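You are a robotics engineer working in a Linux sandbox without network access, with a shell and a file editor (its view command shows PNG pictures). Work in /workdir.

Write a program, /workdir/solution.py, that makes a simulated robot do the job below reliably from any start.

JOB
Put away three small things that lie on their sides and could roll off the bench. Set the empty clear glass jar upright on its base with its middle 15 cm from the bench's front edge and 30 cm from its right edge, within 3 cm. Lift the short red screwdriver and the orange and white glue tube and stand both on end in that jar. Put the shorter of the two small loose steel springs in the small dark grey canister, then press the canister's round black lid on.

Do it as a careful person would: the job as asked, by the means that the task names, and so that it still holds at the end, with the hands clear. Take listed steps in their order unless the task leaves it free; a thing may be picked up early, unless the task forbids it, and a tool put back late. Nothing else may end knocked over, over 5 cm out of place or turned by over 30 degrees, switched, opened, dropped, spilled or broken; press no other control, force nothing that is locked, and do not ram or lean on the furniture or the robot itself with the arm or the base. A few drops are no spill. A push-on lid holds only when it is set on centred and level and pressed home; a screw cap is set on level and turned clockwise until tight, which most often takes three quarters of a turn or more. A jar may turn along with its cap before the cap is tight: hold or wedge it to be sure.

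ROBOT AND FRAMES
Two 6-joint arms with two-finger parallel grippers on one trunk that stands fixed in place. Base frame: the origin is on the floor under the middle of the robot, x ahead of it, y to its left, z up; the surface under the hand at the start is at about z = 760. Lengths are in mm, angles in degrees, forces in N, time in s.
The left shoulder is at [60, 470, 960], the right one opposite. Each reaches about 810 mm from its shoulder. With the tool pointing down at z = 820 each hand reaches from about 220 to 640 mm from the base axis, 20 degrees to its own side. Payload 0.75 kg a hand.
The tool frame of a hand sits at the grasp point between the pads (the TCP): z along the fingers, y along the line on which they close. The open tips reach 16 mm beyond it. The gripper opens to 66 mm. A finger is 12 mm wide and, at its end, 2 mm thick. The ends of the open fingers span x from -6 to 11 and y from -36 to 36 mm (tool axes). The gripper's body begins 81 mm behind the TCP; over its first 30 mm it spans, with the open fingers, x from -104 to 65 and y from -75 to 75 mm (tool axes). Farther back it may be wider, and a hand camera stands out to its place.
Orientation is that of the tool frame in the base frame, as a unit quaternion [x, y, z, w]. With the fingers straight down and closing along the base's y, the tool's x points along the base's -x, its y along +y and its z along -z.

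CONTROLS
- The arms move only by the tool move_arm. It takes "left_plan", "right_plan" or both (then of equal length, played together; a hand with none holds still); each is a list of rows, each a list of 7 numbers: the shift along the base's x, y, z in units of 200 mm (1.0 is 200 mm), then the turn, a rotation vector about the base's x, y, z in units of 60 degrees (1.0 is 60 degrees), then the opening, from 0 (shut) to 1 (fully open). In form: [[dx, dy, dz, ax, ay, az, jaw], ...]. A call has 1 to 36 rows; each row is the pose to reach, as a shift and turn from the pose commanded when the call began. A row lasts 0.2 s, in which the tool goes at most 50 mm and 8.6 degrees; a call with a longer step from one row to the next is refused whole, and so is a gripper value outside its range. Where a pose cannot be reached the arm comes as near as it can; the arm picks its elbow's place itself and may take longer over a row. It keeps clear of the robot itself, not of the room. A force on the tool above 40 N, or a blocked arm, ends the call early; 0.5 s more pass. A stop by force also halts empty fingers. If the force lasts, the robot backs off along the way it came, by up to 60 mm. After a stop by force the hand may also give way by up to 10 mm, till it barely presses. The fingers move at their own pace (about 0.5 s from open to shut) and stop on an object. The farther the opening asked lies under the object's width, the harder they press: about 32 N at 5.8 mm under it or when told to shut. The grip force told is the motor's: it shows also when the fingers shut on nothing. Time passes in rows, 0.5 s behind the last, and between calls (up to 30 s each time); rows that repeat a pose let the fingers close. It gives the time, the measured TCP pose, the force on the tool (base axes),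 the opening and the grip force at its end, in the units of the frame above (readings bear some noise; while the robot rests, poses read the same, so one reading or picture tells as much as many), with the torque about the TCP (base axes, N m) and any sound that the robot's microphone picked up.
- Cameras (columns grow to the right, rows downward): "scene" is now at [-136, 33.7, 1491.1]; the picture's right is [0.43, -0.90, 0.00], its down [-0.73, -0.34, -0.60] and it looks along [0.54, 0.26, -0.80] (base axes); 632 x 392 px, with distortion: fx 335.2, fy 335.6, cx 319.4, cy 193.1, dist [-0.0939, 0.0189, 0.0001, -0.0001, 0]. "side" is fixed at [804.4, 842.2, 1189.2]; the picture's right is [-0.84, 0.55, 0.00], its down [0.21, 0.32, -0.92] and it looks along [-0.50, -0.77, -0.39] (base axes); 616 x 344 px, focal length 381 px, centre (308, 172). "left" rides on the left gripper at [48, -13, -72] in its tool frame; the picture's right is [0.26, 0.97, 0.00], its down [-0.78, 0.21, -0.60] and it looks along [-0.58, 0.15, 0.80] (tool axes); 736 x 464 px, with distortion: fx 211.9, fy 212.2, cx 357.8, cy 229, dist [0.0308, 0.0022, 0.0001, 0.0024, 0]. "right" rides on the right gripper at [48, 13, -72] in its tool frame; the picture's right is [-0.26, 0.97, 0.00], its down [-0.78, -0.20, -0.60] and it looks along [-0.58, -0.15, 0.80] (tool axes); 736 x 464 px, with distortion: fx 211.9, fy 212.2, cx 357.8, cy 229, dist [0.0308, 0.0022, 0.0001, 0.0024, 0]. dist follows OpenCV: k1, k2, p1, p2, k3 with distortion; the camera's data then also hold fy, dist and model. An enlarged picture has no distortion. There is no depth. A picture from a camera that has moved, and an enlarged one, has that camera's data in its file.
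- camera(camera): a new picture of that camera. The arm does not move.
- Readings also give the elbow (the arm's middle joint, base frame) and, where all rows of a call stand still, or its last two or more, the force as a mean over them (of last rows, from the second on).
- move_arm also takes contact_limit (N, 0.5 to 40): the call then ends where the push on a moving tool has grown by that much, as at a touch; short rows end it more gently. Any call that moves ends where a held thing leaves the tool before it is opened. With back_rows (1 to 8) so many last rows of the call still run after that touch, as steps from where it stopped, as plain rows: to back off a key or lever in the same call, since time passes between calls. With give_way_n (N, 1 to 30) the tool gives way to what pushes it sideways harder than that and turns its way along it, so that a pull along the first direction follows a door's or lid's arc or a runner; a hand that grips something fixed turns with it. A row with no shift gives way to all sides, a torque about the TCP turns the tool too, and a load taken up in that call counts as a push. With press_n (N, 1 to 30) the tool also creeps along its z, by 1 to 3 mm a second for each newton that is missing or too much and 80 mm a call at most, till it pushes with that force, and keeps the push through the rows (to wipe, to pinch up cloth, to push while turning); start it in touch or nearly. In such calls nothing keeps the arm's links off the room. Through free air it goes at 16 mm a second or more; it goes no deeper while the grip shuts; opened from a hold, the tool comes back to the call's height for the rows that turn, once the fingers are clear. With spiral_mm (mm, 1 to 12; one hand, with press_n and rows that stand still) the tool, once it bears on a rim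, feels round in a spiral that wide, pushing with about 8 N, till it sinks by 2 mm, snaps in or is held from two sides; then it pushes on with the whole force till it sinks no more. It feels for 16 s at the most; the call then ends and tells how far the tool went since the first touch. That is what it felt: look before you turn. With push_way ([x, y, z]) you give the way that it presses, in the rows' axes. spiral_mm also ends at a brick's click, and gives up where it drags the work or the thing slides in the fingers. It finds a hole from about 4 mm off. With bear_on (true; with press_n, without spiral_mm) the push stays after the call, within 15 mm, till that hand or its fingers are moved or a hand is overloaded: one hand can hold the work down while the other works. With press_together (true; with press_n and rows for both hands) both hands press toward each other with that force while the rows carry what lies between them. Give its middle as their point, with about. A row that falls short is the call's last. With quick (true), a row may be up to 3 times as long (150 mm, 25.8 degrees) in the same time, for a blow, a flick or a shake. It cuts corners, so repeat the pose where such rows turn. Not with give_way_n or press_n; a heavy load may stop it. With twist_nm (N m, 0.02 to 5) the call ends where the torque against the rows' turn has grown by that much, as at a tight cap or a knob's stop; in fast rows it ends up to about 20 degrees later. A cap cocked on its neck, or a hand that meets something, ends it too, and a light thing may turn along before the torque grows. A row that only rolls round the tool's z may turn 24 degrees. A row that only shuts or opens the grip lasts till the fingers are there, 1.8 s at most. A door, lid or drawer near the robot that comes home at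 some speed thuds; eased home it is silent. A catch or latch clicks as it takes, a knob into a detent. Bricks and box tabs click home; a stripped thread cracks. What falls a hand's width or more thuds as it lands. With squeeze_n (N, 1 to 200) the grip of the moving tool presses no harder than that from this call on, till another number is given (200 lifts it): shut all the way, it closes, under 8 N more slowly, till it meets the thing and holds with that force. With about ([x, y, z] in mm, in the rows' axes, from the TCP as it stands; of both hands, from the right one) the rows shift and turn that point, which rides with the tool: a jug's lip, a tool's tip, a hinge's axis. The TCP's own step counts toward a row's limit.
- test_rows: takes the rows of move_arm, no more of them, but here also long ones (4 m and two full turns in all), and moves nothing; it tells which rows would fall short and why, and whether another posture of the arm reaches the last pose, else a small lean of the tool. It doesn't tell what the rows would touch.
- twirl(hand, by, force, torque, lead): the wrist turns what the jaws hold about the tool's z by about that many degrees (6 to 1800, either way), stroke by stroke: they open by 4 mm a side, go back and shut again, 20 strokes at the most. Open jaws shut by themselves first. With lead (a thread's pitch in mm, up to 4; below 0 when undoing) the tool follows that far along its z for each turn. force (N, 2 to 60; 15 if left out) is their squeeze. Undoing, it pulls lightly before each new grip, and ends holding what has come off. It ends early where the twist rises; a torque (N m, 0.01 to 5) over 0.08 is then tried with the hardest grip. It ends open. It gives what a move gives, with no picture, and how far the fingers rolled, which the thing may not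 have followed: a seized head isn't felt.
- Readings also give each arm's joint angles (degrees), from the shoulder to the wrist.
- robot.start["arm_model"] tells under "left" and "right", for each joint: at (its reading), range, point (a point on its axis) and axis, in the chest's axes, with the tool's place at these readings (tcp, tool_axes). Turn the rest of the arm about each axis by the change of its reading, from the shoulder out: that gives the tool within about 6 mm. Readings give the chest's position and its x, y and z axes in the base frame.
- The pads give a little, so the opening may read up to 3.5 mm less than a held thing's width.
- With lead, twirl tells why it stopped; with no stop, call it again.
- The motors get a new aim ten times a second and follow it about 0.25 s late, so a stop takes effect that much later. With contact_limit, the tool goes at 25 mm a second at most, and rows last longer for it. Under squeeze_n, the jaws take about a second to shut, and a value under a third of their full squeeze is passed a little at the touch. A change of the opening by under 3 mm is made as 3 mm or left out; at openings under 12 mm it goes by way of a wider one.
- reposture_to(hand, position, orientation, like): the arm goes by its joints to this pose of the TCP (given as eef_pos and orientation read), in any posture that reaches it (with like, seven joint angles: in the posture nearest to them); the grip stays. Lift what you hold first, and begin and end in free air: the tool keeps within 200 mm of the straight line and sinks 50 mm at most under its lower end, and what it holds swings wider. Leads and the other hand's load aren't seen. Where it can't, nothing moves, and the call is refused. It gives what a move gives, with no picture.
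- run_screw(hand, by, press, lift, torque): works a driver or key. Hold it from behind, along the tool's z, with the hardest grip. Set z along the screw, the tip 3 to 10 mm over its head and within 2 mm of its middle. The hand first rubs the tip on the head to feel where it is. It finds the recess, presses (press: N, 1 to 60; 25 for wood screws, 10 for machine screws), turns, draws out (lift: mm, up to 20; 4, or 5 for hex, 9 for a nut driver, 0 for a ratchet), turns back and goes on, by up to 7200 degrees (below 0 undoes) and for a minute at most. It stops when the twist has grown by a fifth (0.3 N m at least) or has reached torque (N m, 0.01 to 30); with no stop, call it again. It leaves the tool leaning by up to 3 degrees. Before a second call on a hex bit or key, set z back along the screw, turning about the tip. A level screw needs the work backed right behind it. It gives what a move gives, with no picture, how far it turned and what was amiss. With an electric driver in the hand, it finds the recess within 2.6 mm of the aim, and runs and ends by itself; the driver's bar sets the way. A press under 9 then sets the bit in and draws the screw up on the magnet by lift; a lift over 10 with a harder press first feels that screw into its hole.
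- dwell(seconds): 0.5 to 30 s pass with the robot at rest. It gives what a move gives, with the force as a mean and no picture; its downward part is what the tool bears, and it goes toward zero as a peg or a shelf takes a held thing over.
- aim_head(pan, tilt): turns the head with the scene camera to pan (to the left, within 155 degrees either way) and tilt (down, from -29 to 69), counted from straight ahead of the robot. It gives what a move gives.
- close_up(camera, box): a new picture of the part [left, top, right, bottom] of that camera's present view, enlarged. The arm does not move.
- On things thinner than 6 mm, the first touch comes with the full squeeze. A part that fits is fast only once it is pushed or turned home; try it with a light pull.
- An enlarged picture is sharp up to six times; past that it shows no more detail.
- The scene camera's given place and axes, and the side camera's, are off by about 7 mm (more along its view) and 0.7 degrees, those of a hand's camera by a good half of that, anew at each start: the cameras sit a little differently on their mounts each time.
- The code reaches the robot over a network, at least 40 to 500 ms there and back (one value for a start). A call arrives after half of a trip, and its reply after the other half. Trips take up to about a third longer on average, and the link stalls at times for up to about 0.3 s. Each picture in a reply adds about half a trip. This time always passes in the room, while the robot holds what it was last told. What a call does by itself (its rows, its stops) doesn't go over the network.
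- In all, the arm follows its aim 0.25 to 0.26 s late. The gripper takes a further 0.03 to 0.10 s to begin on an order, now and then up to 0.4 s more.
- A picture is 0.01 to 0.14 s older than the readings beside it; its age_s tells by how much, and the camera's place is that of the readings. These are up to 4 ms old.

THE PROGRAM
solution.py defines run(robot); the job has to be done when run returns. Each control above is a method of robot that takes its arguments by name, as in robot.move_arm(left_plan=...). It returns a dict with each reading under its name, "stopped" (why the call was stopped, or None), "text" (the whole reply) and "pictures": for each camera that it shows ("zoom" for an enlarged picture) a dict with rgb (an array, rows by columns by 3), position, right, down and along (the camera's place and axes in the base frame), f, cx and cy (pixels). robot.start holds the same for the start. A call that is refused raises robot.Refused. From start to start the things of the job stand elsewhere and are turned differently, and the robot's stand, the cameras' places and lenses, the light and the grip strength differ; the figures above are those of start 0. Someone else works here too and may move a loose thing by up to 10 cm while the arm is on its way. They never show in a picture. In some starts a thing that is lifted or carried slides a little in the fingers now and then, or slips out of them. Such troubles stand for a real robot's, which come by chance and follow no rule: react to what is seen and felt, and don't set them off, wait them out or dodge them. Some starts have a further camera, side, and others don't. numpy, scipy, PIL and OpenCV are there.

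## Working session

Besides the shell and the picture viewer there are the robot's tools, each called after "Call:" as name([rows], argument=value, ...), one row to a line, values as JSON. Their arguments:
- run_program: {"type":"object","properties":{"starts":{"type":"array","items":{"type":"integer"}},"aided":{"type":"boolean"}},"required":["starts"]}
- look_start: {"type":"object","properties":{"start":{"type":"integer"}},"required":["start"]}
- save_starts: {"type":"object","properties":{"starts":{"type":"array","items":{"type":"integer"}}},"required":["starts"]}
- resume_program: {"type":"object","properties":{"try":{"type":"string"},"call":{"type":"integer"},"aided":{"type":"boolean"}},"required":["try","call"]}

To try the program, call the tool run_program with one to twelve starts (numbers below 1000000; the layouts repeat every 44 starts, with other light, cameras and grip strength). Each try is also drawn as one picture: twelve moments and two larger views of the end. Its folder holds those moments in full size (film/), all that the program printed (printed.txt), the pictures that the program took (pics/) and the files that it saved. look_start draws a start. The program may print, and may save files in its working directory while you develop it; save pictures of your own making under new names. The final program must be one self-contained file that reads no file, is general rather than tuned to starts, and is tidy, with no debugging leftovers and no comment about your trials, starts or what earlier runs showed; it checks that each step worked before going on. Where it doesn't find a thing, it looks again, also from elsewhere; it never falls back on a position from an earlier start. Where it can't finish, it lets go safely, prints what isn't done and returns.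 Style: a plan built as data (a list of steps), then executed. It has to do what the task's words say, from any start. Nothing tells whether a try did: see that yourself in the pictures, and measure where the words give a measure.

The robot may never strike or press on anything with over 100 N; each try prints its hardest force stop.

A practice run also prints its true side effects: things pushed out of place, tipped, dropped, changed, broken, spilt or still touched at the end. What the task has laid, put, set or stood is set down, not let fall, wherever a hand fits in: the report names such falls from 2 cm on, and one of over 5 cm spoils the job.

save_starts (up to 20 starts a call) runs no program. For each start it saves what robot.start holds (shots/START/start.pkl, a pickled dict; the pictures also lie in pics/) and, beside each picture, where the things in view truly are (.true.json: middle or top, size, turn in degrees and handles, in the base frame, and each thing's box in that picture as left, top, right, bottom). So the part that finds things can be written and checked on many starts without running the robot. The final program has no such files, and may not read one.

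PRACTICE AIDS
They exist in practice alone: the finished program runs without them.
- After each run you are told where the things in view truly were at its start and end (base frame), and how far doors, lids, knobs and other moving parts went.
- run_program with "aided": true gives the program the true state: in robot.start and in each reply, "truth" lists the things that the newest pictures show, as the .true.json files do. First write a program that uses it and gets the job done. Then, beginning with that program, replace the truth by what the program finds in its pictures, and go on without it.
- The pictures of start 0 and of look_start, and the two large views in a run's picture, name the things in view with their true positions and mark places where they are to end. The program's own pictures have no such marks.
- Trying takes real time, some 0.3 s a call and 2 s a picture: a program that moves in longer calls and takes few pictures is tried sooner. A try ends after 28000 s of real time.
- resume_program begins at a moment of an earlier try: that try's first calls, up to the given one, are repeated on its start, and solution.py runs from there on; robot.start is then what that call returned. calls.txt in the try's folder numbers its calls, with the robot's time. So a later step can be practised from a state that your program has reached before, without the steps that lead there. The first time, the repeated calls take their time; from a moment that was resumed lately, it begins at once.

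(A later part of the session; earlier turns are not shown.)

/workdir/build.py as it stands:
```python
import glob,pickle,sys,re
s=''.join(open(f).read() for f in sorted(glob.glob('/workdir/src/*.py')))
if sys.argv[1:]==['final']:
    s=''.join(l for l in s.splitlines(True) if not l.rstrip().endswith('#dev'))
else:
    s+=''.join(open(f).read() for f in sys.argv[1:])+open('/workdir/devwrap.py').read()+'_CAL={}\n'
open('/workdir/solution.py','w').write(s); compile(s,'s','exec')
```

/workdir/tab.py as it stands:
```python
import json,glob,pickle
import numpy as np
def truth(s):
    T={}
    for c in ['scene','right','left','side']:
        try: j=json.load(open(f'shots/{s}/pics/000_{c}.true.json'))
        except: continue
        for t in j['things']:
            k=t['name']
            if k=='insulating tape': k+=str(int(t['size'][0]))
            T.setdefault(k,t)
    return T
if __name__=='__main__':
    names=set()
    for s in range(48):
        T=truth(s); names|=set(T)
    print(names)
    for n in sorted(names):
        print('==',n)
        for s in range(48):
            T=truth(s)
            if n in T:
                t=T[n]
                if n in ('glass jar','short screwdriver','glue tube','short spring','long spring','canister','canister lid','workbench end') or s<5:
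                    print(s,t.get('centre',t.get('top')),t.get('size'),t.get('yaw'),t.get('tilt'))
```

```bash
cd /workdir && sed -n 1,280p src/g_job.py
```

```text
# ---------------------------------------------------------------- the job

JAR_PLACE = (150, 300)  # from the bench's front edge and right edge
LID_SEAT = 45.3  # height of the closed lid's lower edge over the bench
LID_DRIFT = 1.2  # by how much a sinking arm carries the lid away from its shoulder

# How a lying thing goes into a vessel.
Errand = collections.namedtuple('Errand', [
    'thing', 'vessel',
    'picks',    # places along its axis at which it is picked up, to be tried in turn
    'hold',     # the place along its axis at which the second hand takes it
    'force',    # of the grip
    'aside',    # how far from the vessel's middle it goes in
    'nudge',    # how far it is then moved on towards the wall, to make room
    'depth',    # how far the fingers may go into the vessel
    'opening',  # by how much they open there
    'stiff'])   # the cost of each degree by which the hand leans there


class Job(Hands):
    """The steps of the job, and the tests of whether each is done."""
    prepared = reviewed = False

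    # ---- bench

    def bench_known(self):
        return self.prepared

    def look_over_bench(self):
        for arm in reversed(self.arms):
            self.body.go(arm, PARK[arm.name])
        self.body.call('aim_head', pan=15, tilt=50)
        self.views = survey(self.body)
        found = calibrate(self.body, self.views)
        self.map_bench()
        self.locate(self.things['jar'])
        touches = [self.feel_bench(arm) for arm in self.arms]
        adjust(self.body, self.views, found, 0.008, [touch for touch in touches if touch])
        self.map_bench()
        self.prepared = True

    def map_bench(self):
        self.bench = Bench(self.views)
        for name in ('jar', 'canister', 'lid', 'screwdriver', 'tube'):
            self.spot(self.things[name], self.views)

    def feel_bench(self, arm):
        """Rest the shut fingers lightly on a bare part of the bench; returns the readings there."""
        options = [(cost + pitch / 5, [(arm, tool)], tool)
                   for (cost, spot), pitch in itertools.product(self.bare_spots(40), (0, 15))
                   for tool in [pads_at(facing(self.heading(arm, spot), pitch), spot)]]
        tool = self.easiest(options, 'touch the bench')
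        self.body.jaws(arm, 0)
        self.bring(arm, shifted(tool, UP * 60))
        self.move(arm, shifted(tool, UP * 9), stride=20)
        self.body.press(arm, 3)
        touch, miss = (arm, arm.joints, arm.told), lowest(arm.pose, fingers(0)) - TABLE
        self.note('touch', arm.name, round(miss, 1), arm.force)  #dev
        self.rise(arm, 70)
        return touch if abs(miss) < 8 else None

    # ---- jar

    def jar_placed(self):
        jar = self.things['jar']
        return (jar.known and not self.holder(jar)
                and np.linalg.norm((jar.middle - self.bench.at(*JAR_PLACE))[:2]) < 20)

    def jar_goal(self):
        """The jar's place, edged away from a canister that stands close by."""
        goal, canister = self.bench.at(*JAR_PLACE, self.things['jar'].length / 2), self.things['canister']
        if canister.known:
            away = (goal - canister.middle) * [1, 1, 0]
            goal = goal + unit(away) * np.clip(90 - np.linalg.norm(away), 0, 10)
        return goal

    def pinch_wall(self, arm, middle, turn, pitch, side):
        """The pose that has one finger inside the jar and one outside."""
        jar, depth, heading = self.things['jar'], 15, self.heading(arm, middle) + turn
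        rotation = facing(heading, pitch)
        ahead = flat(heading) * depth / 2 * np.tan(np.radians(pitch))
        return pads_at(rotation, middle + side * (jar.radius - 1.5) * rotation[:, 1] + ahead
                       + UP * (jar.length / 2 - depth))

    def place_jar(self):
        jar, goal, turns, at_goal = self.things['jar'], self.jar_goal(), (0, -25, 25), None

        def choose():
            nonlocal at_goal
            options = []
            for arm, pitch, side, first, last in itertools.product(
                    self.free_arms(), range(0, 41, 5), (-1, 1), turns, turns):
                start = self.pinch_wall(arm, jar.middle, first, pitch, side)
                end = self.pinch_wall(arm, goal, last, pitch, side)
                options.append((pitch / 5 + abs(first) / 10 + abs(last) / 10 + self.crowding(jar, start, 20),
                                [(arm, start), (arm, end), (arm, approach(start, 75))], (arm, start, end)))
            arm, start, at_goal = self.easiest(options, 'carry the jar')
            self.body.jaws(arm, 20)
            return arm, start

        self.locate(jar)
        if self.jar_placed():
            return
        for arm in self.arms:
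            if arm.load and jar.misses:
                self.lay_down(arm)
        jar.misses += 1
        arm, tool = self.home_in(jar, choose, (75, 30))
        self.settle(arm, shifted(tool, UP * 28), 2)
        self.settle(arm, tool, 2)
        self.grip(arm, jar, 4, 200, centred=False)
        self.carry_low(arm, at_goal)
        self.set_jar_down(arm)
        jar.misses = 0
        self.rise(arm, 30)
        self.move(arm, backed(arm.pose, 60))
        if self.contents(jar):
            self.look_into(jar, self.contents(jar))
        else:
            self.refit(jar, arm)

    def carry_low(self, arm, target):
        """Carry the jar just over the bench, round or if need be over other things."""
        start, rim = arm.pose, arm.load.points()
        aside = unit(np.cross(UP, target[:3, 3] - start[:3, 3]))
        for thing in self.contents(arm.load.thing):
            thing.known = False
        options = []
        for lift, bend in itertools.product((18, 70), (0, -30, 30, -60, 60, -100, 100)):
            way = [start, shifted(blend(start, target, 0.5), aside * bend), target]
            way = [shifted(tool, UP * lift) for tool in way]
            room = min(self.clearance(apply(blend(a, b, share), rim)).min()
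                       for a, b in zip(way, way[1:]) for share in np.linspace(0, 1, 12))
            options.append((lift / 5 + abs(bend) / 20 + max(16 - room, 0) ** 2 / 4,
                            [(arm, tool) for tool in way], way))
        way = self.easiest(options, 'find a way for the jar')
        self.move(arm, way[0], stride=10)
        self.move(arm, *way[1:], shifted(target, UP * 18), stride=20)

    def set_jar_down(self, arm):
        """Feel the way down, for the jar may have slid in the fingers, and let go."""
        for _ in range(4):
            sunk = self.body.press(arm, 3)
            self.note('jar down', round(sunk, 1), self.true(self.things['jar']), arm.force, arm.gap)  #dev
            if sunk < 3:
                break
        self.check_load(arm)
        self.release(arm, 14)

    # ---- picking up and putting down

    def grasps(self, arm, thing, s):
        """Options for taking a lying thing from above, its lower end towards the hand's camera."""
        heading, point = heading_of(thing.axis), thing.at(s)
        ends = fingers(thing.grip_width(s) + 9)[:, :4].reshape(-1, 3) - PADS
        for pitch, roll in itertools.product(range(-35, 36, 5), range(-21, 22, 7)):
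            rotation = rot(flat(heading) * np.radians(roll)) @ facing(heading, pitch)
            depth = min((point[2] + (ends @ rotation[2]).min() - TABLE - 0.5) / -rotation[2, 2], 6.0)
            if depth > 1.2:
                tool = pads_at(rotation, point + rotation[:, 2] * depth)
                yield ((pitch - 10) ** 2 / 80 + roll ** 2 / 30 + 3 * max(3.5 - depth, 0) ** 2,
                       [(arm, tool)], (arm, tool))

    def pick_lying(self, arms, thing, errand):
        """Pick a thing up with whichever of these hands finds it easiest; returns that one."""
        s = errand.picks[thing.misses % len(errand.picks)]
        width = thing.grip_width(s)

        def choose():
            options = [option for arm in arms for option in self.grasps(arm, thing, s)]
            arm, tool = self.easiest(options, f'take the {thing.name}')
            self.body.jaws(arm, 50)
            return arm, tool

        arm, tool = self.home_in(thing, choose, (80, 35))
        self.body.jaws(arm, width + 9)
        self.settle(arm, shifted(tool, UP * (width + 2)), 0.9)
        self.take_from_bench(arm, thing, tool, width, errand.force)
        return arm

    def take_from_bench(self, arm, thing, tool, width, force):
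        """Go down to a pose, to a touch if the fingers end near the bench, grip and lift."""
        grazing = lowest(tool, fingers(arm.gap)) < TABLE + 2
        thing.misses += 1
        short = self.touch_down(arm, tool, 2.0 if grazing else 0.0)
        if short > 5:
            raise Trouble(f'the fingers did not get down beside the {thing.name}')
        self.grip(arm, thing, width, force)
        thing.misses, thing.passed = thing.misses - 1, False
        self.rise(arm, 70)

    def lay_down(self, arm, taker=None):
        """Set the load down as flat as can be on a bare spot, within easy reach of a taker if given."""
        load, thing, options = arm.load, arm.load.thing, []
        rise = thing.lying[1] if thing.lying else np.pi / 2
        level = np.degrees(rise + np.arctan2(load.axis[2], -load.axis[0]))
        pitches = {level, *np.clip(level, [-40, -20], [40, 20])} if not taker else [level]
        points = np.r_[load.points(), fingers(arm.gap + 5)[:, :4].reshape(-1, 3)]
        for (cost, spot), turn, roll, pitch in itertools.product(
                self.bare_spots(thing.extent + 12), (0, -30, 30, -60, 60),
                (0, -10, 10, -20, 20) if thing.lying else [0], pitches):
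            heading = self.heading(taker or arm, spot) + turn
            rotation = rot(flat(heading) * np.radians(roll)) @ facing(heading, pitch)
            tool = pose(rotation, spot - rotation @ load.middle)
            tool = shifted(tool, UP * (TABLE - lowest(tool, points)))
            drop = lowest(tool, load.points()) - TABLE
            poses = [(arm, tool)] + ([(taker, pads_at(facing(heading, 10), spot))] if taker else [])
            options.append((cost + abs(turn) / 15 + abs(roll) / 4 + abs(pitch - level) / 2 + 4 * drop, poses, tool))
        tool = self.easiest(options, f'set the {thing.name} down', 150)
        self.bring(arm, shifted(tool, UP * 70))
        self.settle(arm, shifted(tool, UP * 10), 2)
        self.touch_down(arm, tool, 0.5)
        self.release(arm, 6)
        self.body.call('dwell', seconds=1.5)
        self.rise(arm, 70, stride=12)
        thing.middle, thing.axis = thing.resting(*thing.middle[:2], np.radians(heading_of(thing.axis)))

    # ---- screwdriver, tube and spring

    def stowed(self, errand):
        return self.things[errand.thing].vessel is self.things[errand.vessel]

    def stow(self, errand):
        """One hand picks the thing up; the other takes its upper end and lowers it into its vessel."""
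        thing, vessel = self.things[errand.thing], self.things[errand.vessel]
        if self.lost_at(thing, vessel) and self.look_into(vessel, [thing]):
            return
        if not self.holder(thing):
            self.locate(thing)
        self.locate(vessel)
        arm = self.holder(thing)
        if not (arm and thing.passed):
            taker, lean = self.choose_taker(thing, vessel, errand)
            giver = self.other(taker)
            if not arm and not self.can_take(giver, thing, errand):
                arm = self.pick_lying(self.arms, thing, errand)
            if arm is taker:
                self.lay_down(taker, giver)
            if not giver.load:
                self.pick_lying([giver], thing, errand)
            arm = self.hand_over(giver, errand, lean)
        self.lower_into(arm, vessel, errand)

    def lost_at(self, thing, vessel):
        """Whether a thing that has gone missing was last over a vessel."""
        return (not thing.known and thing.middle is not None and vessel.middle is not None
                and np.linalg.norm((thing.middle - vessel.middle)[:2]) < vessel.radius + 25)

    def can_take(self, arm, thing, errand):
        with contextlib.suppress(Unreachable):
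            return bool(self.easiest(self.grasps(arm, thing, errand.picks[0]), f'take the {thing.name}', 40))
        return False

    def choose_taker(self, thing, vessel, errand):
        """The hand that is to lower the thing into its vessel, and its lean there."""
        options, holder = [], self.holder(thing)
        for arm in self.arms:
            direct = holder is self.other(arm) if holder else self.can_take(self.other(arm), thing, errand)
            for (cost, heading, foot), lean in itertools.product(self.ways_in(arm, errand), range(12, 46, 3)):
                tool = pads_at(facing(heading, lean), foot + UP * errand.hold)
                tool = raised(tool, tool[2, 3] + self.too_deep(tool, errand))
                options.append((cost + errand.stiff * (lean - 12) + 20 * (not direct), [(arm, tool)], (arm, lean)))
        return self.easiest(options, f'reach into the {vessel.name}', 200)

    def hand_over(self, giver, errand, lean):
        """Pass the load to the other hand, which takes its upper end at an angle of lean to its axis."""
        taker, thing = self.other(giver), giver.load.thing
        tilt = np.degrees(np.arccos(giver.load.axis[2]))
        spread = np.clip(180 + lean - tilt, 112, 150)

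        def taking(heading):
            slant = np.degrees(np.arctan2(thing.axis @ flat(heading), thing.axis[2]))
            return pads_at(facing(heading + 180, spread + tilt - 180 + slant), thing.at(errand.hold))

        options = []
        for back, left, height, turn, share in itertools.product(
                (140, 110, 170), (210, 250, 180), (150, 175), (0, -15, 15), (0, -6, 6)):
            heading = (-90 if giver.name == 'left' else 90) + turn
```

```bash
cd /workdir && sed -n 280,560p src/g_job.py; cat devwrap.py; cat sp1.py
```

```text
            heading = (-90 if giver.name == 'left' else 90) + turn
            tool = pads_at(facing(heading, spread / 2 + share), self.bench.at(back, left, height))
            giver.load.follow(tool)
            cost = abs(turn) / 8 + abs(share) / 4 + (height - 150 + abs(back - 140) + abs(left - 210)) / 30
            options.append((cost, [(giver, tool), (taker, taking(heading))], (tool, heading)))
        giver.load.follow(giver.pose)
        tool, heading = self.easiest(options, f'pass the {thing.name} on')
        self.body.jaws(taker, thing.width(errand.hold) + 16)
        self.bring(giver, tool)
        self.travel(taker, backed(taking(heading), 45))
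        for distance, within in ((20, 1.5), (0, 1.0)):
            self.inspect(giver, 'left', 'right', 'scene')
            self.settle(taker, backed(taking(heading), distance), within)
        self.grip(taker, thing, thing.width(errand.hold), errand.force)
        thing.passed = True
        self.release(giver, 14)
        self.move(giver, backed(giver.pose, 50), stride=15)
        self.check_load(taker)
        self.inspect(taker, 'left', 'right', 'scene')
        return taker

    def crowding(self, vessel, tool, gap, *points):
        """The cost of coming down to a pose too near what stands in a vessel."""
        points = np.concatenate([apply(tool, finger_edges(gap)), *points])
        points = np.concatenate([points + UP * height for height in (0, 12, 25, 40)])
        return sum(2 * max(5 - thing.distance(points).min(), 0) ** 2 for thing in self.contents(vessel))

    def ways_in(self, arm, errand):
        """(cost, heading, foot) for the ways in which a hand may stand a thing in its vessel.

        The first thing goes to the side of the nearer arm, whose fingers can then straddle it.
        """
        thing, vessel = copy.copy(self.things[errand.thing]), self.things[errand.vessel]
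        floor, rim = vessel.at(FLOOR), vessel.at(vessel.length)
        if not self.contents(vessel):
            nearer = min(self.arms, key=lambda one: np.linalg.norm(floor - one.points[0]))
            foot = floor - flat(self.heading(nearer, floor)) * errand.aside
            return [(abs(turn) / 8, self.heading(arm, floor) + turn, foot)
                    for turn in (0, -15, 15, -30, 30, -50, 50, -75, 75)]
        ways, gap = [], thing.width(errand.hold) + errand.opening
        thing.middle, thing.axis = UP * thing.length / 2, UP
        surface, edges = thing.rim_points(), finger_edges(gap)
        for side, aside, turn in itertools.product(
                range(0, 360, 10), errand.aside + np.array([-2, 0, 2, 4]), (0, -30, 30, -90, 90, 180)):
            foot = floor + flat(side) * aside
            tool = pads_at(facing(side + turn, 12), foot + UP * errand.hold)
            inside = apply(tool, edges) - rim
            to_wall = vessel.radius - 3 - np.linalg.norm(inside[inside[:, 2] < 0, :2], axis=1).max()
            ways.append((self.crowding(vessel, tool, gap, surface + foot) + 2 * max(5 - to_wall, 0) ** 2
                         + abs(turn) / 15, side + turn, foot))
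        return sorted(ways, key=lambda way: way[0])[:100]

    def too_deep(self, tool, errand):
        """By how much the fingers at a pose go deeper into the vessel than they may."""
        vessel = self.things[errand.vessel]
        return max(vessel.at(vessel.length)[2] - errand.depth - lowest(tool, fingers(0)), 0)

    def lower_into(self, arm, vessel, errand):
        """Lower the load upright into a vessel, let go, and see that it stays there."""
        thing = arm.load.thing

        def choose():
            options = []
            for (cost, heading, foot), tilt in itertools.product(self.ways_in(arm, errand), (0, 5, 10)):
                tool = arm.load.upright(heading, foot, tilt)
                tool = shifted(tool, UP * self.too_deep(tool, errand))
                options.append((cost + 4 * tilt + angle_between(tool, arm.pose) / 30, [(arm, tool)], tool))
            return self.easiest(options, f'reach into the {vessel.name}', 200)

        tool = self.bring_over(arm, vessel, choose)
        if not self.jar_placed():
            raise Trouble('the jar has been moved')
        self.settle(arm, shifted(tool, UP * self.headroom(arm, vessel, tool)), 1.0)
        self.check_still_there(vessel, arm)
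        self.settle(arm, shifted(tool, UP * 10), 1.2)
        if errand.nudge and not self.contents(vessel):
            outward = unit((apply(tool, arm.load.middle) - vessel.middle) * [1, 1, 0])
            tool = shifted(tool, outward * errand.nudge)
            self.body.go(arm, shifted(tool, UP * 5), stride=3, free=False)
        if self.touch_down(arm, tool, 0.5) > 8:
            raise Trouble(f'the {thing.name} did not go into the {vessel.name}')
        self.body.zoom(arm.name, vessel.middle, 55)  #dev
        self.note('held', self.true(thing), 'vessel', self.true(vessel))  #dev
        thing.known = False
        self.release(arm, errand.opening)
        if thing.length < vessel.length - errand.depth - FLOOR:
            self.body.jaws(arm, 0)
        self.rise(arm, 80, stride=12)
        self.note('after', self.true(thing), 'vessel', self.true(vessel))  #dev
        if not self.look_into(vessel, self.contents(vessel) + [thing]):
            raise Trouble(f'not all stayed in the {vessel.name}')

    def look_into(self, vessel, expected):
        """Whether all of these things are in a vessel; what doesn't show is sought from other sides."""
        for arm in self.free_arms():
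            self.body.jaws(arm, 50)
        missing, side = expected, UP
        for _ in range(3):
            self.locate(vessel)
            arm = self.look_from_above(vessel, 2 * vessel.length, side)
            if self.refit(vessel, arm):
                missing = [thing for thing in missing if not self.see_inside(vessel, arm, thing)]
                if not missing:
                    return True
                side = unit(UP + 0.3 * unit((vessel.middle - self.body.eye(arm.name).place) * [1, 1, 0]))
        for thing in missing:
            thing.known, thing.vessel = False, None
        return False

    # ---- lid

    def lid_on(self):
        return self.things['lid'].vessel is self.things['canister']

    def close_canister(self):
        lid, canister = self.things['lid'], self.things['canister']
        if self.lost_at(lid, canister):
            self.look_at_lid()
        self.locate(canister)
        arm = self.holder(lid) or self.pick_lid()

        def choose():
            heading = self.heading(arm, canister.middle)
            aim = canister.at(canister.length) - flat(heading) * LID_DRIFT
            tools = [arm.load.upright(heading + turn, aim) for turn in range(-60, 61, 15)]
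            return self.easiest([(angle_between(tool, arm.pose) / 15, [(arm, tool)], tool) for tool in tools],
                                'reach the canister', 200)

        tool = self.bring_over(arm, canister, choose)
        self.settle(arm, shifted(tool, UP * 12), 1.5)
        self.check_still_there(canister, arm)
        self.settle(arm, shifted(tool, UP * 4), 0.6)
        self.note('before', self.true(lid), 'vessel', self.true(canister))  #dev
        self.body.sounds = ''
        self.touch_down(arm, tool, 3.0)
        resting = arm.commanded
        for force in (8, 12, 16, 20, 24):
            stopped = self.body.push(arm, resting, force)
            self.note('  push', force, self.body.sounds, stopped, difference(arm.pose, tool)[0], arm.force, arm.gap, self.true(lid), 'vessel', self.true(canister))  #dev
            if stopped or 'snap' in self.body.sounds or arm.pose[2, 3] < tool[2, 3] - 7:
                break
        self.body.push(arm, resting, 0)
        self.check_load(arm)
        snapped = 'snap' in self.body.sounds
        if snapped or abs(arm.gap - 2 * lid.radius) > 4:
            self.release(arm, 14)
            self.rise(arm, 60)
            if self.look_at_lid() and snapped:
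                lid.vessel = canister
        else:  # the push has cocked it in the fingers; on the bench it lies level again
            self.rise(arm, 60)
            self.lay_down(arm)
        self.note('after', self.true(lid), 'vessel', self.true(canister))  #dev
        if not self.lid_on():
            raise Trouble('the lid did not snap on')

    def look_at_lid(self):
        """See whether the lid lies on top of the canister."""
        lid, canister = self.things['lid'], self.things['canister']
        lid.base = TABLE + LID_SEAT + 0.5
        lid.middle, lid.axis = lid.resting(*canister.middle[:2], 0)
        arm = self.look_from_above(lid, 110)
        canister.known = self.refit(lid, arm, 0.45)
        if lid.known:
            canister.middle = np.r_[lid.middle[:2], canister.middle[2]]
        return lid.known

    def pick_lid(self):
        """Take the lid by its sides with a hand that also reaches the canister; returns that hand."""
        lid, canister = self.things['lid'], self.things['canister']

        def holding(arm, place, turn, pitch):
            heading, lean = self.heading(arm, place) + turn, np.radians(pitch)
            corner = FINGER[0, 1] * (UP * np.sin(lean) + flat(heading) * np.cos(lean) * min(pitch / 25, 1))
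            return pads_at(facing(heading, pitch), place + corner + UP * 0.5)

        def choose():
            options = []
            for arm, pitch, first, last in itertools.product(
                    self.arms, range(0, 41, 5), (0, -30, 30, -60, 60), (0, -30, 30)):
                start, end = holding(arm, lid.at(0), first, pitch), holding(arm, canister.at(LID_SEAT), last, pitch)
                near = self.clearance(apply(start, fingers(50)[:, :12].reshape(-1, 3)), lid).min()
                options.append((pitch / 3 + abs(first) / 10 + abs(last) / 10 + max(8 - near, 0) ** 2 / 2,
                                [(arm, start), (arm, end)], (arm, start)))
            arm, start = self.easiest(options, 'bring the lid to the canister')
            self.body.jaws(arm, 50)
            return arm, start

        arm, tool = self.home_in(lid, choose, (80, 30))
        self.settle(arm, shifted(tool, UP * 10), 0.9)
        self.take_from_bench(arm, lid, tool, 2 * lid.radius, 200)
        return arm

    # ---- the end, and trouble

    def was_reviewed(self):
        return self.reviewed

    def review(self):
        """Look at the jar once more; what is amiss then counts as not done."""
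        jar = self.things['jar']
        self.look_into(jar, self.contents(jar))
        self.reviewed = True

    def back_off(self):
        """Bring both hands out into free air; a jar is first set down where it is."""
        for arm in sorted(self.arms, key=lambda arm: arm.load is not None):
            with contextlib.suppress(Trouble):
                if self.holder(self.things['jar']) is arm:
                    self.set_jar_down(arm)
                if not arm.load and np.linalg.norm(arm.pose[:3, 3] - self.other(arm).pose[:3, 3]) < 120:
                    self.move(arm, backed(arm.pose, 60), stride=15)
                elif arm.pose[2, 3] < TABLE + 170:
                    self.rise(arm, TABLE + 180 - arm.pose[2, 3], stride=12)

    def finish(self):
        """Set down whatever is still held and take the hands away."""
        for arm in self.arms if self.bench else ():
            for _ in range(3):
                with contextlib.suppress(Trouble):
                    if arm.load:
                        self.lay_down(arm)
                    self.park(arm)
                    break
                self.failures += 2
                self.back_off()


SCREWDRIVER = Errand('screwdriver', 'jar', picks=(42, 44, 39), hold=67, force=200,
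                     aside=11.5, nudge=6, depth=25, opening=14, stiff=0.4)
TUBE = Errand('tube', 'jar', picks=(17.5, 20, 16), hold=47, force=20,
              aside=11, nudge=0, depth=25, opening=7.5, stiff=1.5)
SPRING = Errand('spring', 'canister', picks=(6, 7, 5), hold=20.5, force=15,
                aside=0, nudge=0, depth=5.5, opening=5.5, stiff=0.8)

Step = collections.namedtuple('Step', 'what action done details')
PLAN = [Step('look over the bench', Job.look_over_bench, Job.bench_known, ()),
        Step('set the jar at its place', Job.place_jar, Job.jar_placed, ()),
        Step('stand the screwdriver in the jar', Job.stow, Job.stowed, (SCREWDRIVER,)),
        Step('stand the glue tube in the jar', Job.stow, Job.stowed, (TUBE,)),
        Step('put the short spring in the canister', Job.stow, Job.stowed, (SPRING,)),
        Step('press the lid on the canister', Job.close_canister, Job.lid_on, ()),
        Step('look over the result', Job.review, Job.was_reviewed, ())]
TRIES = 6


def run(robot):
    """Work on the first step that is not done, until all are or one has had all its tries."""
    job, tries = Job(robot), collections.Counter()
    while True:
        undone = [step for step in PLAN if not step.done(job, *step.details)]
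        if not undone or tries[undone[0].what] == TRIES:
            break
        step = undone[0]
        job.reviewed, job.failures = False, tries[step.what]
        tries[step.what] += 1
        job.note('==', step.what)  #dev
        try:
            step.action(job, *step.details)
        except Trouble as trouble:
            print(f'Could not {step.what} at this try: {trouble}.')
            job.note('TROUBLE', trouble)  #dev
            job.back_off()
    job.finish()
    for step in undone:
        print(f'Not done: {step.what}.')

import pickle as _pk, traceback as _tb, time as _time
np.set_printoptions(precision=1,suppress=True,linewidth=200)
class _Rec:
    def __init__(s,r): s._r=r; s.start=r.start; s.Refused=r.Refused; s._log=[]; s.truth={}; s._see(r.start); s.notes=[]
    def _see(s,rep):
        for t in rep.get('truth') or []: s.truth[t['name']]=t
    def __getattr__(s,n):
        def f(**k):
            rep=getattr(s._r,n)(**k); s._see(rep); keep={a:b for a,b in rep.items() if a not in('text','pictures')}
            if 'heard' in rep.get('text','') or rep.get('stopped'): keep['text']=rep['text']
            keep['pictures']={c:{**p,'rgb':cv2.imencode('.png',p['rgb'])[1]} for c,p in rep.get('pictures',{}).items()}
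            s._log.append((n,k,keep)); return rep
        return f
_run=run; _BODY=[]; _init=Body.__init__
def _init2(s,r): _init(s,r); _BODY.append(s)
Body.__init__=_init2
def _key(st): return str((st['left_eef_pos'],st['left_joint angles'],round(st['pictures']['scene']['f'],1)))
def _numbers(b): L,R=b.arms.values(); return np.r_[L.offsets,b.mounts['left'],R.offsets,b.mounts['right'],b.mounts['scene']]
def cached(body):
    x=_CAL.get(_key(body.robot.start))
    if x is None: return False
    x=np.array(x)
    for name,at in {'left':0,'right':14,'scene':20}.items():
        body.mounts[name]=x[at+8:at+14].copy()
        if name in body.arms: body.arms[name].offsets=x[at:at+8].copy()
    return True
def run(robot):
    r=_Rec(robot); t=_time.time()
    try: _run(r)
    finally:
        _pk.dump((robot.start,r._log),open('log.pkl','wb')); print('real s',round(_time.time()-t))
        if _BODY: _pk.dump((_key(robot.start),_numbers(_BODY[0]).tolist(),r.notes),open('cal.pkl','wb'))
_NAMES={'screwdriver':'short screwdriver'}
def _true(s,thing):
    t=s.body.robot.truth.get(_NAMES.get(thing.name,thing.name))
    return t and f"{np.array(t['centre']).round(1).tolist()} tilt {t.get('tilt')}"
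def _off(s,thing,m,a):
    t=s.body.robot.truth.get(_NAMES.get(thing.name,thing.name))
    return t and f"{(m-t['centre']).round(1).tolist()} tilt {np.degrees(np.arccos(min(abs(a[2]),1))):.0f}/{t.get('tilt')}"
def _note(s,*a):
    r=s.body.robot
    if len(a)>4 and isinstance(a[-3],Thing):
        views,thing,m,ax=a[-4:]; a=a[:-4]; ims=[]
        for v in views:
            im=np.ascontiguousarray(np.where(v.free[...,None]>0,v.rgb,v.rgb//2+[0,0,40]).astype(np.uint8)[...,::-1]); P,_,sh=thing.outline(m[None],ax[None],v.place)
            for p,ok in zip(v.project(P[0][sh[0]]),v.sees(P[0][sh[0]])): cv2.circle(im,tuple(np.int32(np.clip(p,-9000,9000)*8).tolist()),16,(0,255,255) if ok else (255,0,255),-1,cv2.LINE_AA,3)
            cv2.imwrite(f'fit_{len(r._log):03d}_{v.camera}.jpg',im)
    line=f'{len(r._log)} '+' '.join(str(x) for x in a if not (isinstance(x,tuple) and any(isinstance(y,np.ndarray) for y in x))).replace('np.float64','')
    r.notes.append(line); open('notes.txt','a').write(line+'\n')
Hands.note=_note; Hands.true=_true; Hands.off=_off
def _angles(s,t):
    y=t[:3,1]; h=heading_of(y)-90; f=flat(h)
    return f"h{(h+180)%360-180:.0f} p{np.degrees(np.arctan2(t[:3,2]@f,-t[2,2])):.0f} r{np.degrees(np.arcsin(y[2])):.0f}"
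Hands.angles=_angles
def _peek(s,thing,arm):
    views=s.pictures(thing,[arm.name,'scene']); out=[]
    for vs in (views[:1],views[1:],views):
        m,a,sc=fit_resting(thing,vs,thing.middle,thing.axis); out.append((round(float(sc),2),round(float(np.linalg.norm(m-thing.middle)),1)))
    s.note('peek',thing.name,out,views,thing,m,a)
Hands.peek=_peek
from off import *
from lidshow import sheet
def getviews(run,lo,hi):
    c=pickle.load(open(f'runs/{run}/cal.pkl','rb'))
    st,log=pickle.load(open(f'runs/{run}/log.pkl','rb')); body=Body(Fake(st)); setnum(body,np.array(c[1])); V=[]
    for i,(n,k,rep) in enumerate(log[:hi]):
        if 'left_eef_pos' in rep:
            for a in body.arms.values(): a.read(rep)
        if i>=lo:
            for p in rep.get('pictures',{}).values():
                p=dict(p); p['rgb']=cv2.imdecode(p['rgb'],1); v=body.finish(p,k['camera']); v.index=i; V.append(v)
    return V
CASES=[('027_start140',251,270,(347,-101)),('027_start140',375,394,(347,-101)),('027_start147',298,317,(363,-93)),('027_start147',422,439,(363,-93)),('027_start140',282,355,(347,-101))]
if __name__=='__main__':
    ims=[]
    for run,lo,hi,p in CASES[:4]:
        V=getviews(run,lo,hi); g=plane_grid((p[0]-45,p[0]+45),(p[1]-45,p[1]+45),764,0.45)
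        row=[v.sample(v.rgb,g)[...,::-1] for v in V][:8]; row+= [row[0]*0]*(8-len(row)); ims+=row+[top_view(V,g)[0][...,::-1]]
    sheet([np.ascontiguousarray(i) for i in ims],9,'v/a.png')
```

```bash
cd /workdir && export OMP_NUM_THREADS=1 && python3 build.py && time python3 dry.py 0 0 2>&1 | grep -E "==|Error|Trace" | head -20
```

```text
== set the jar at its place True 2s
== stand the screwdriver in the jar True 3s
== stand the glue tube in the jar True 10s
== put the short spring in the canister True 2s
== press the lid on the canister True 1s
== look over the result True 1s
real	0m24.966s
user	0m24.736s
sys	0m0.211s
```

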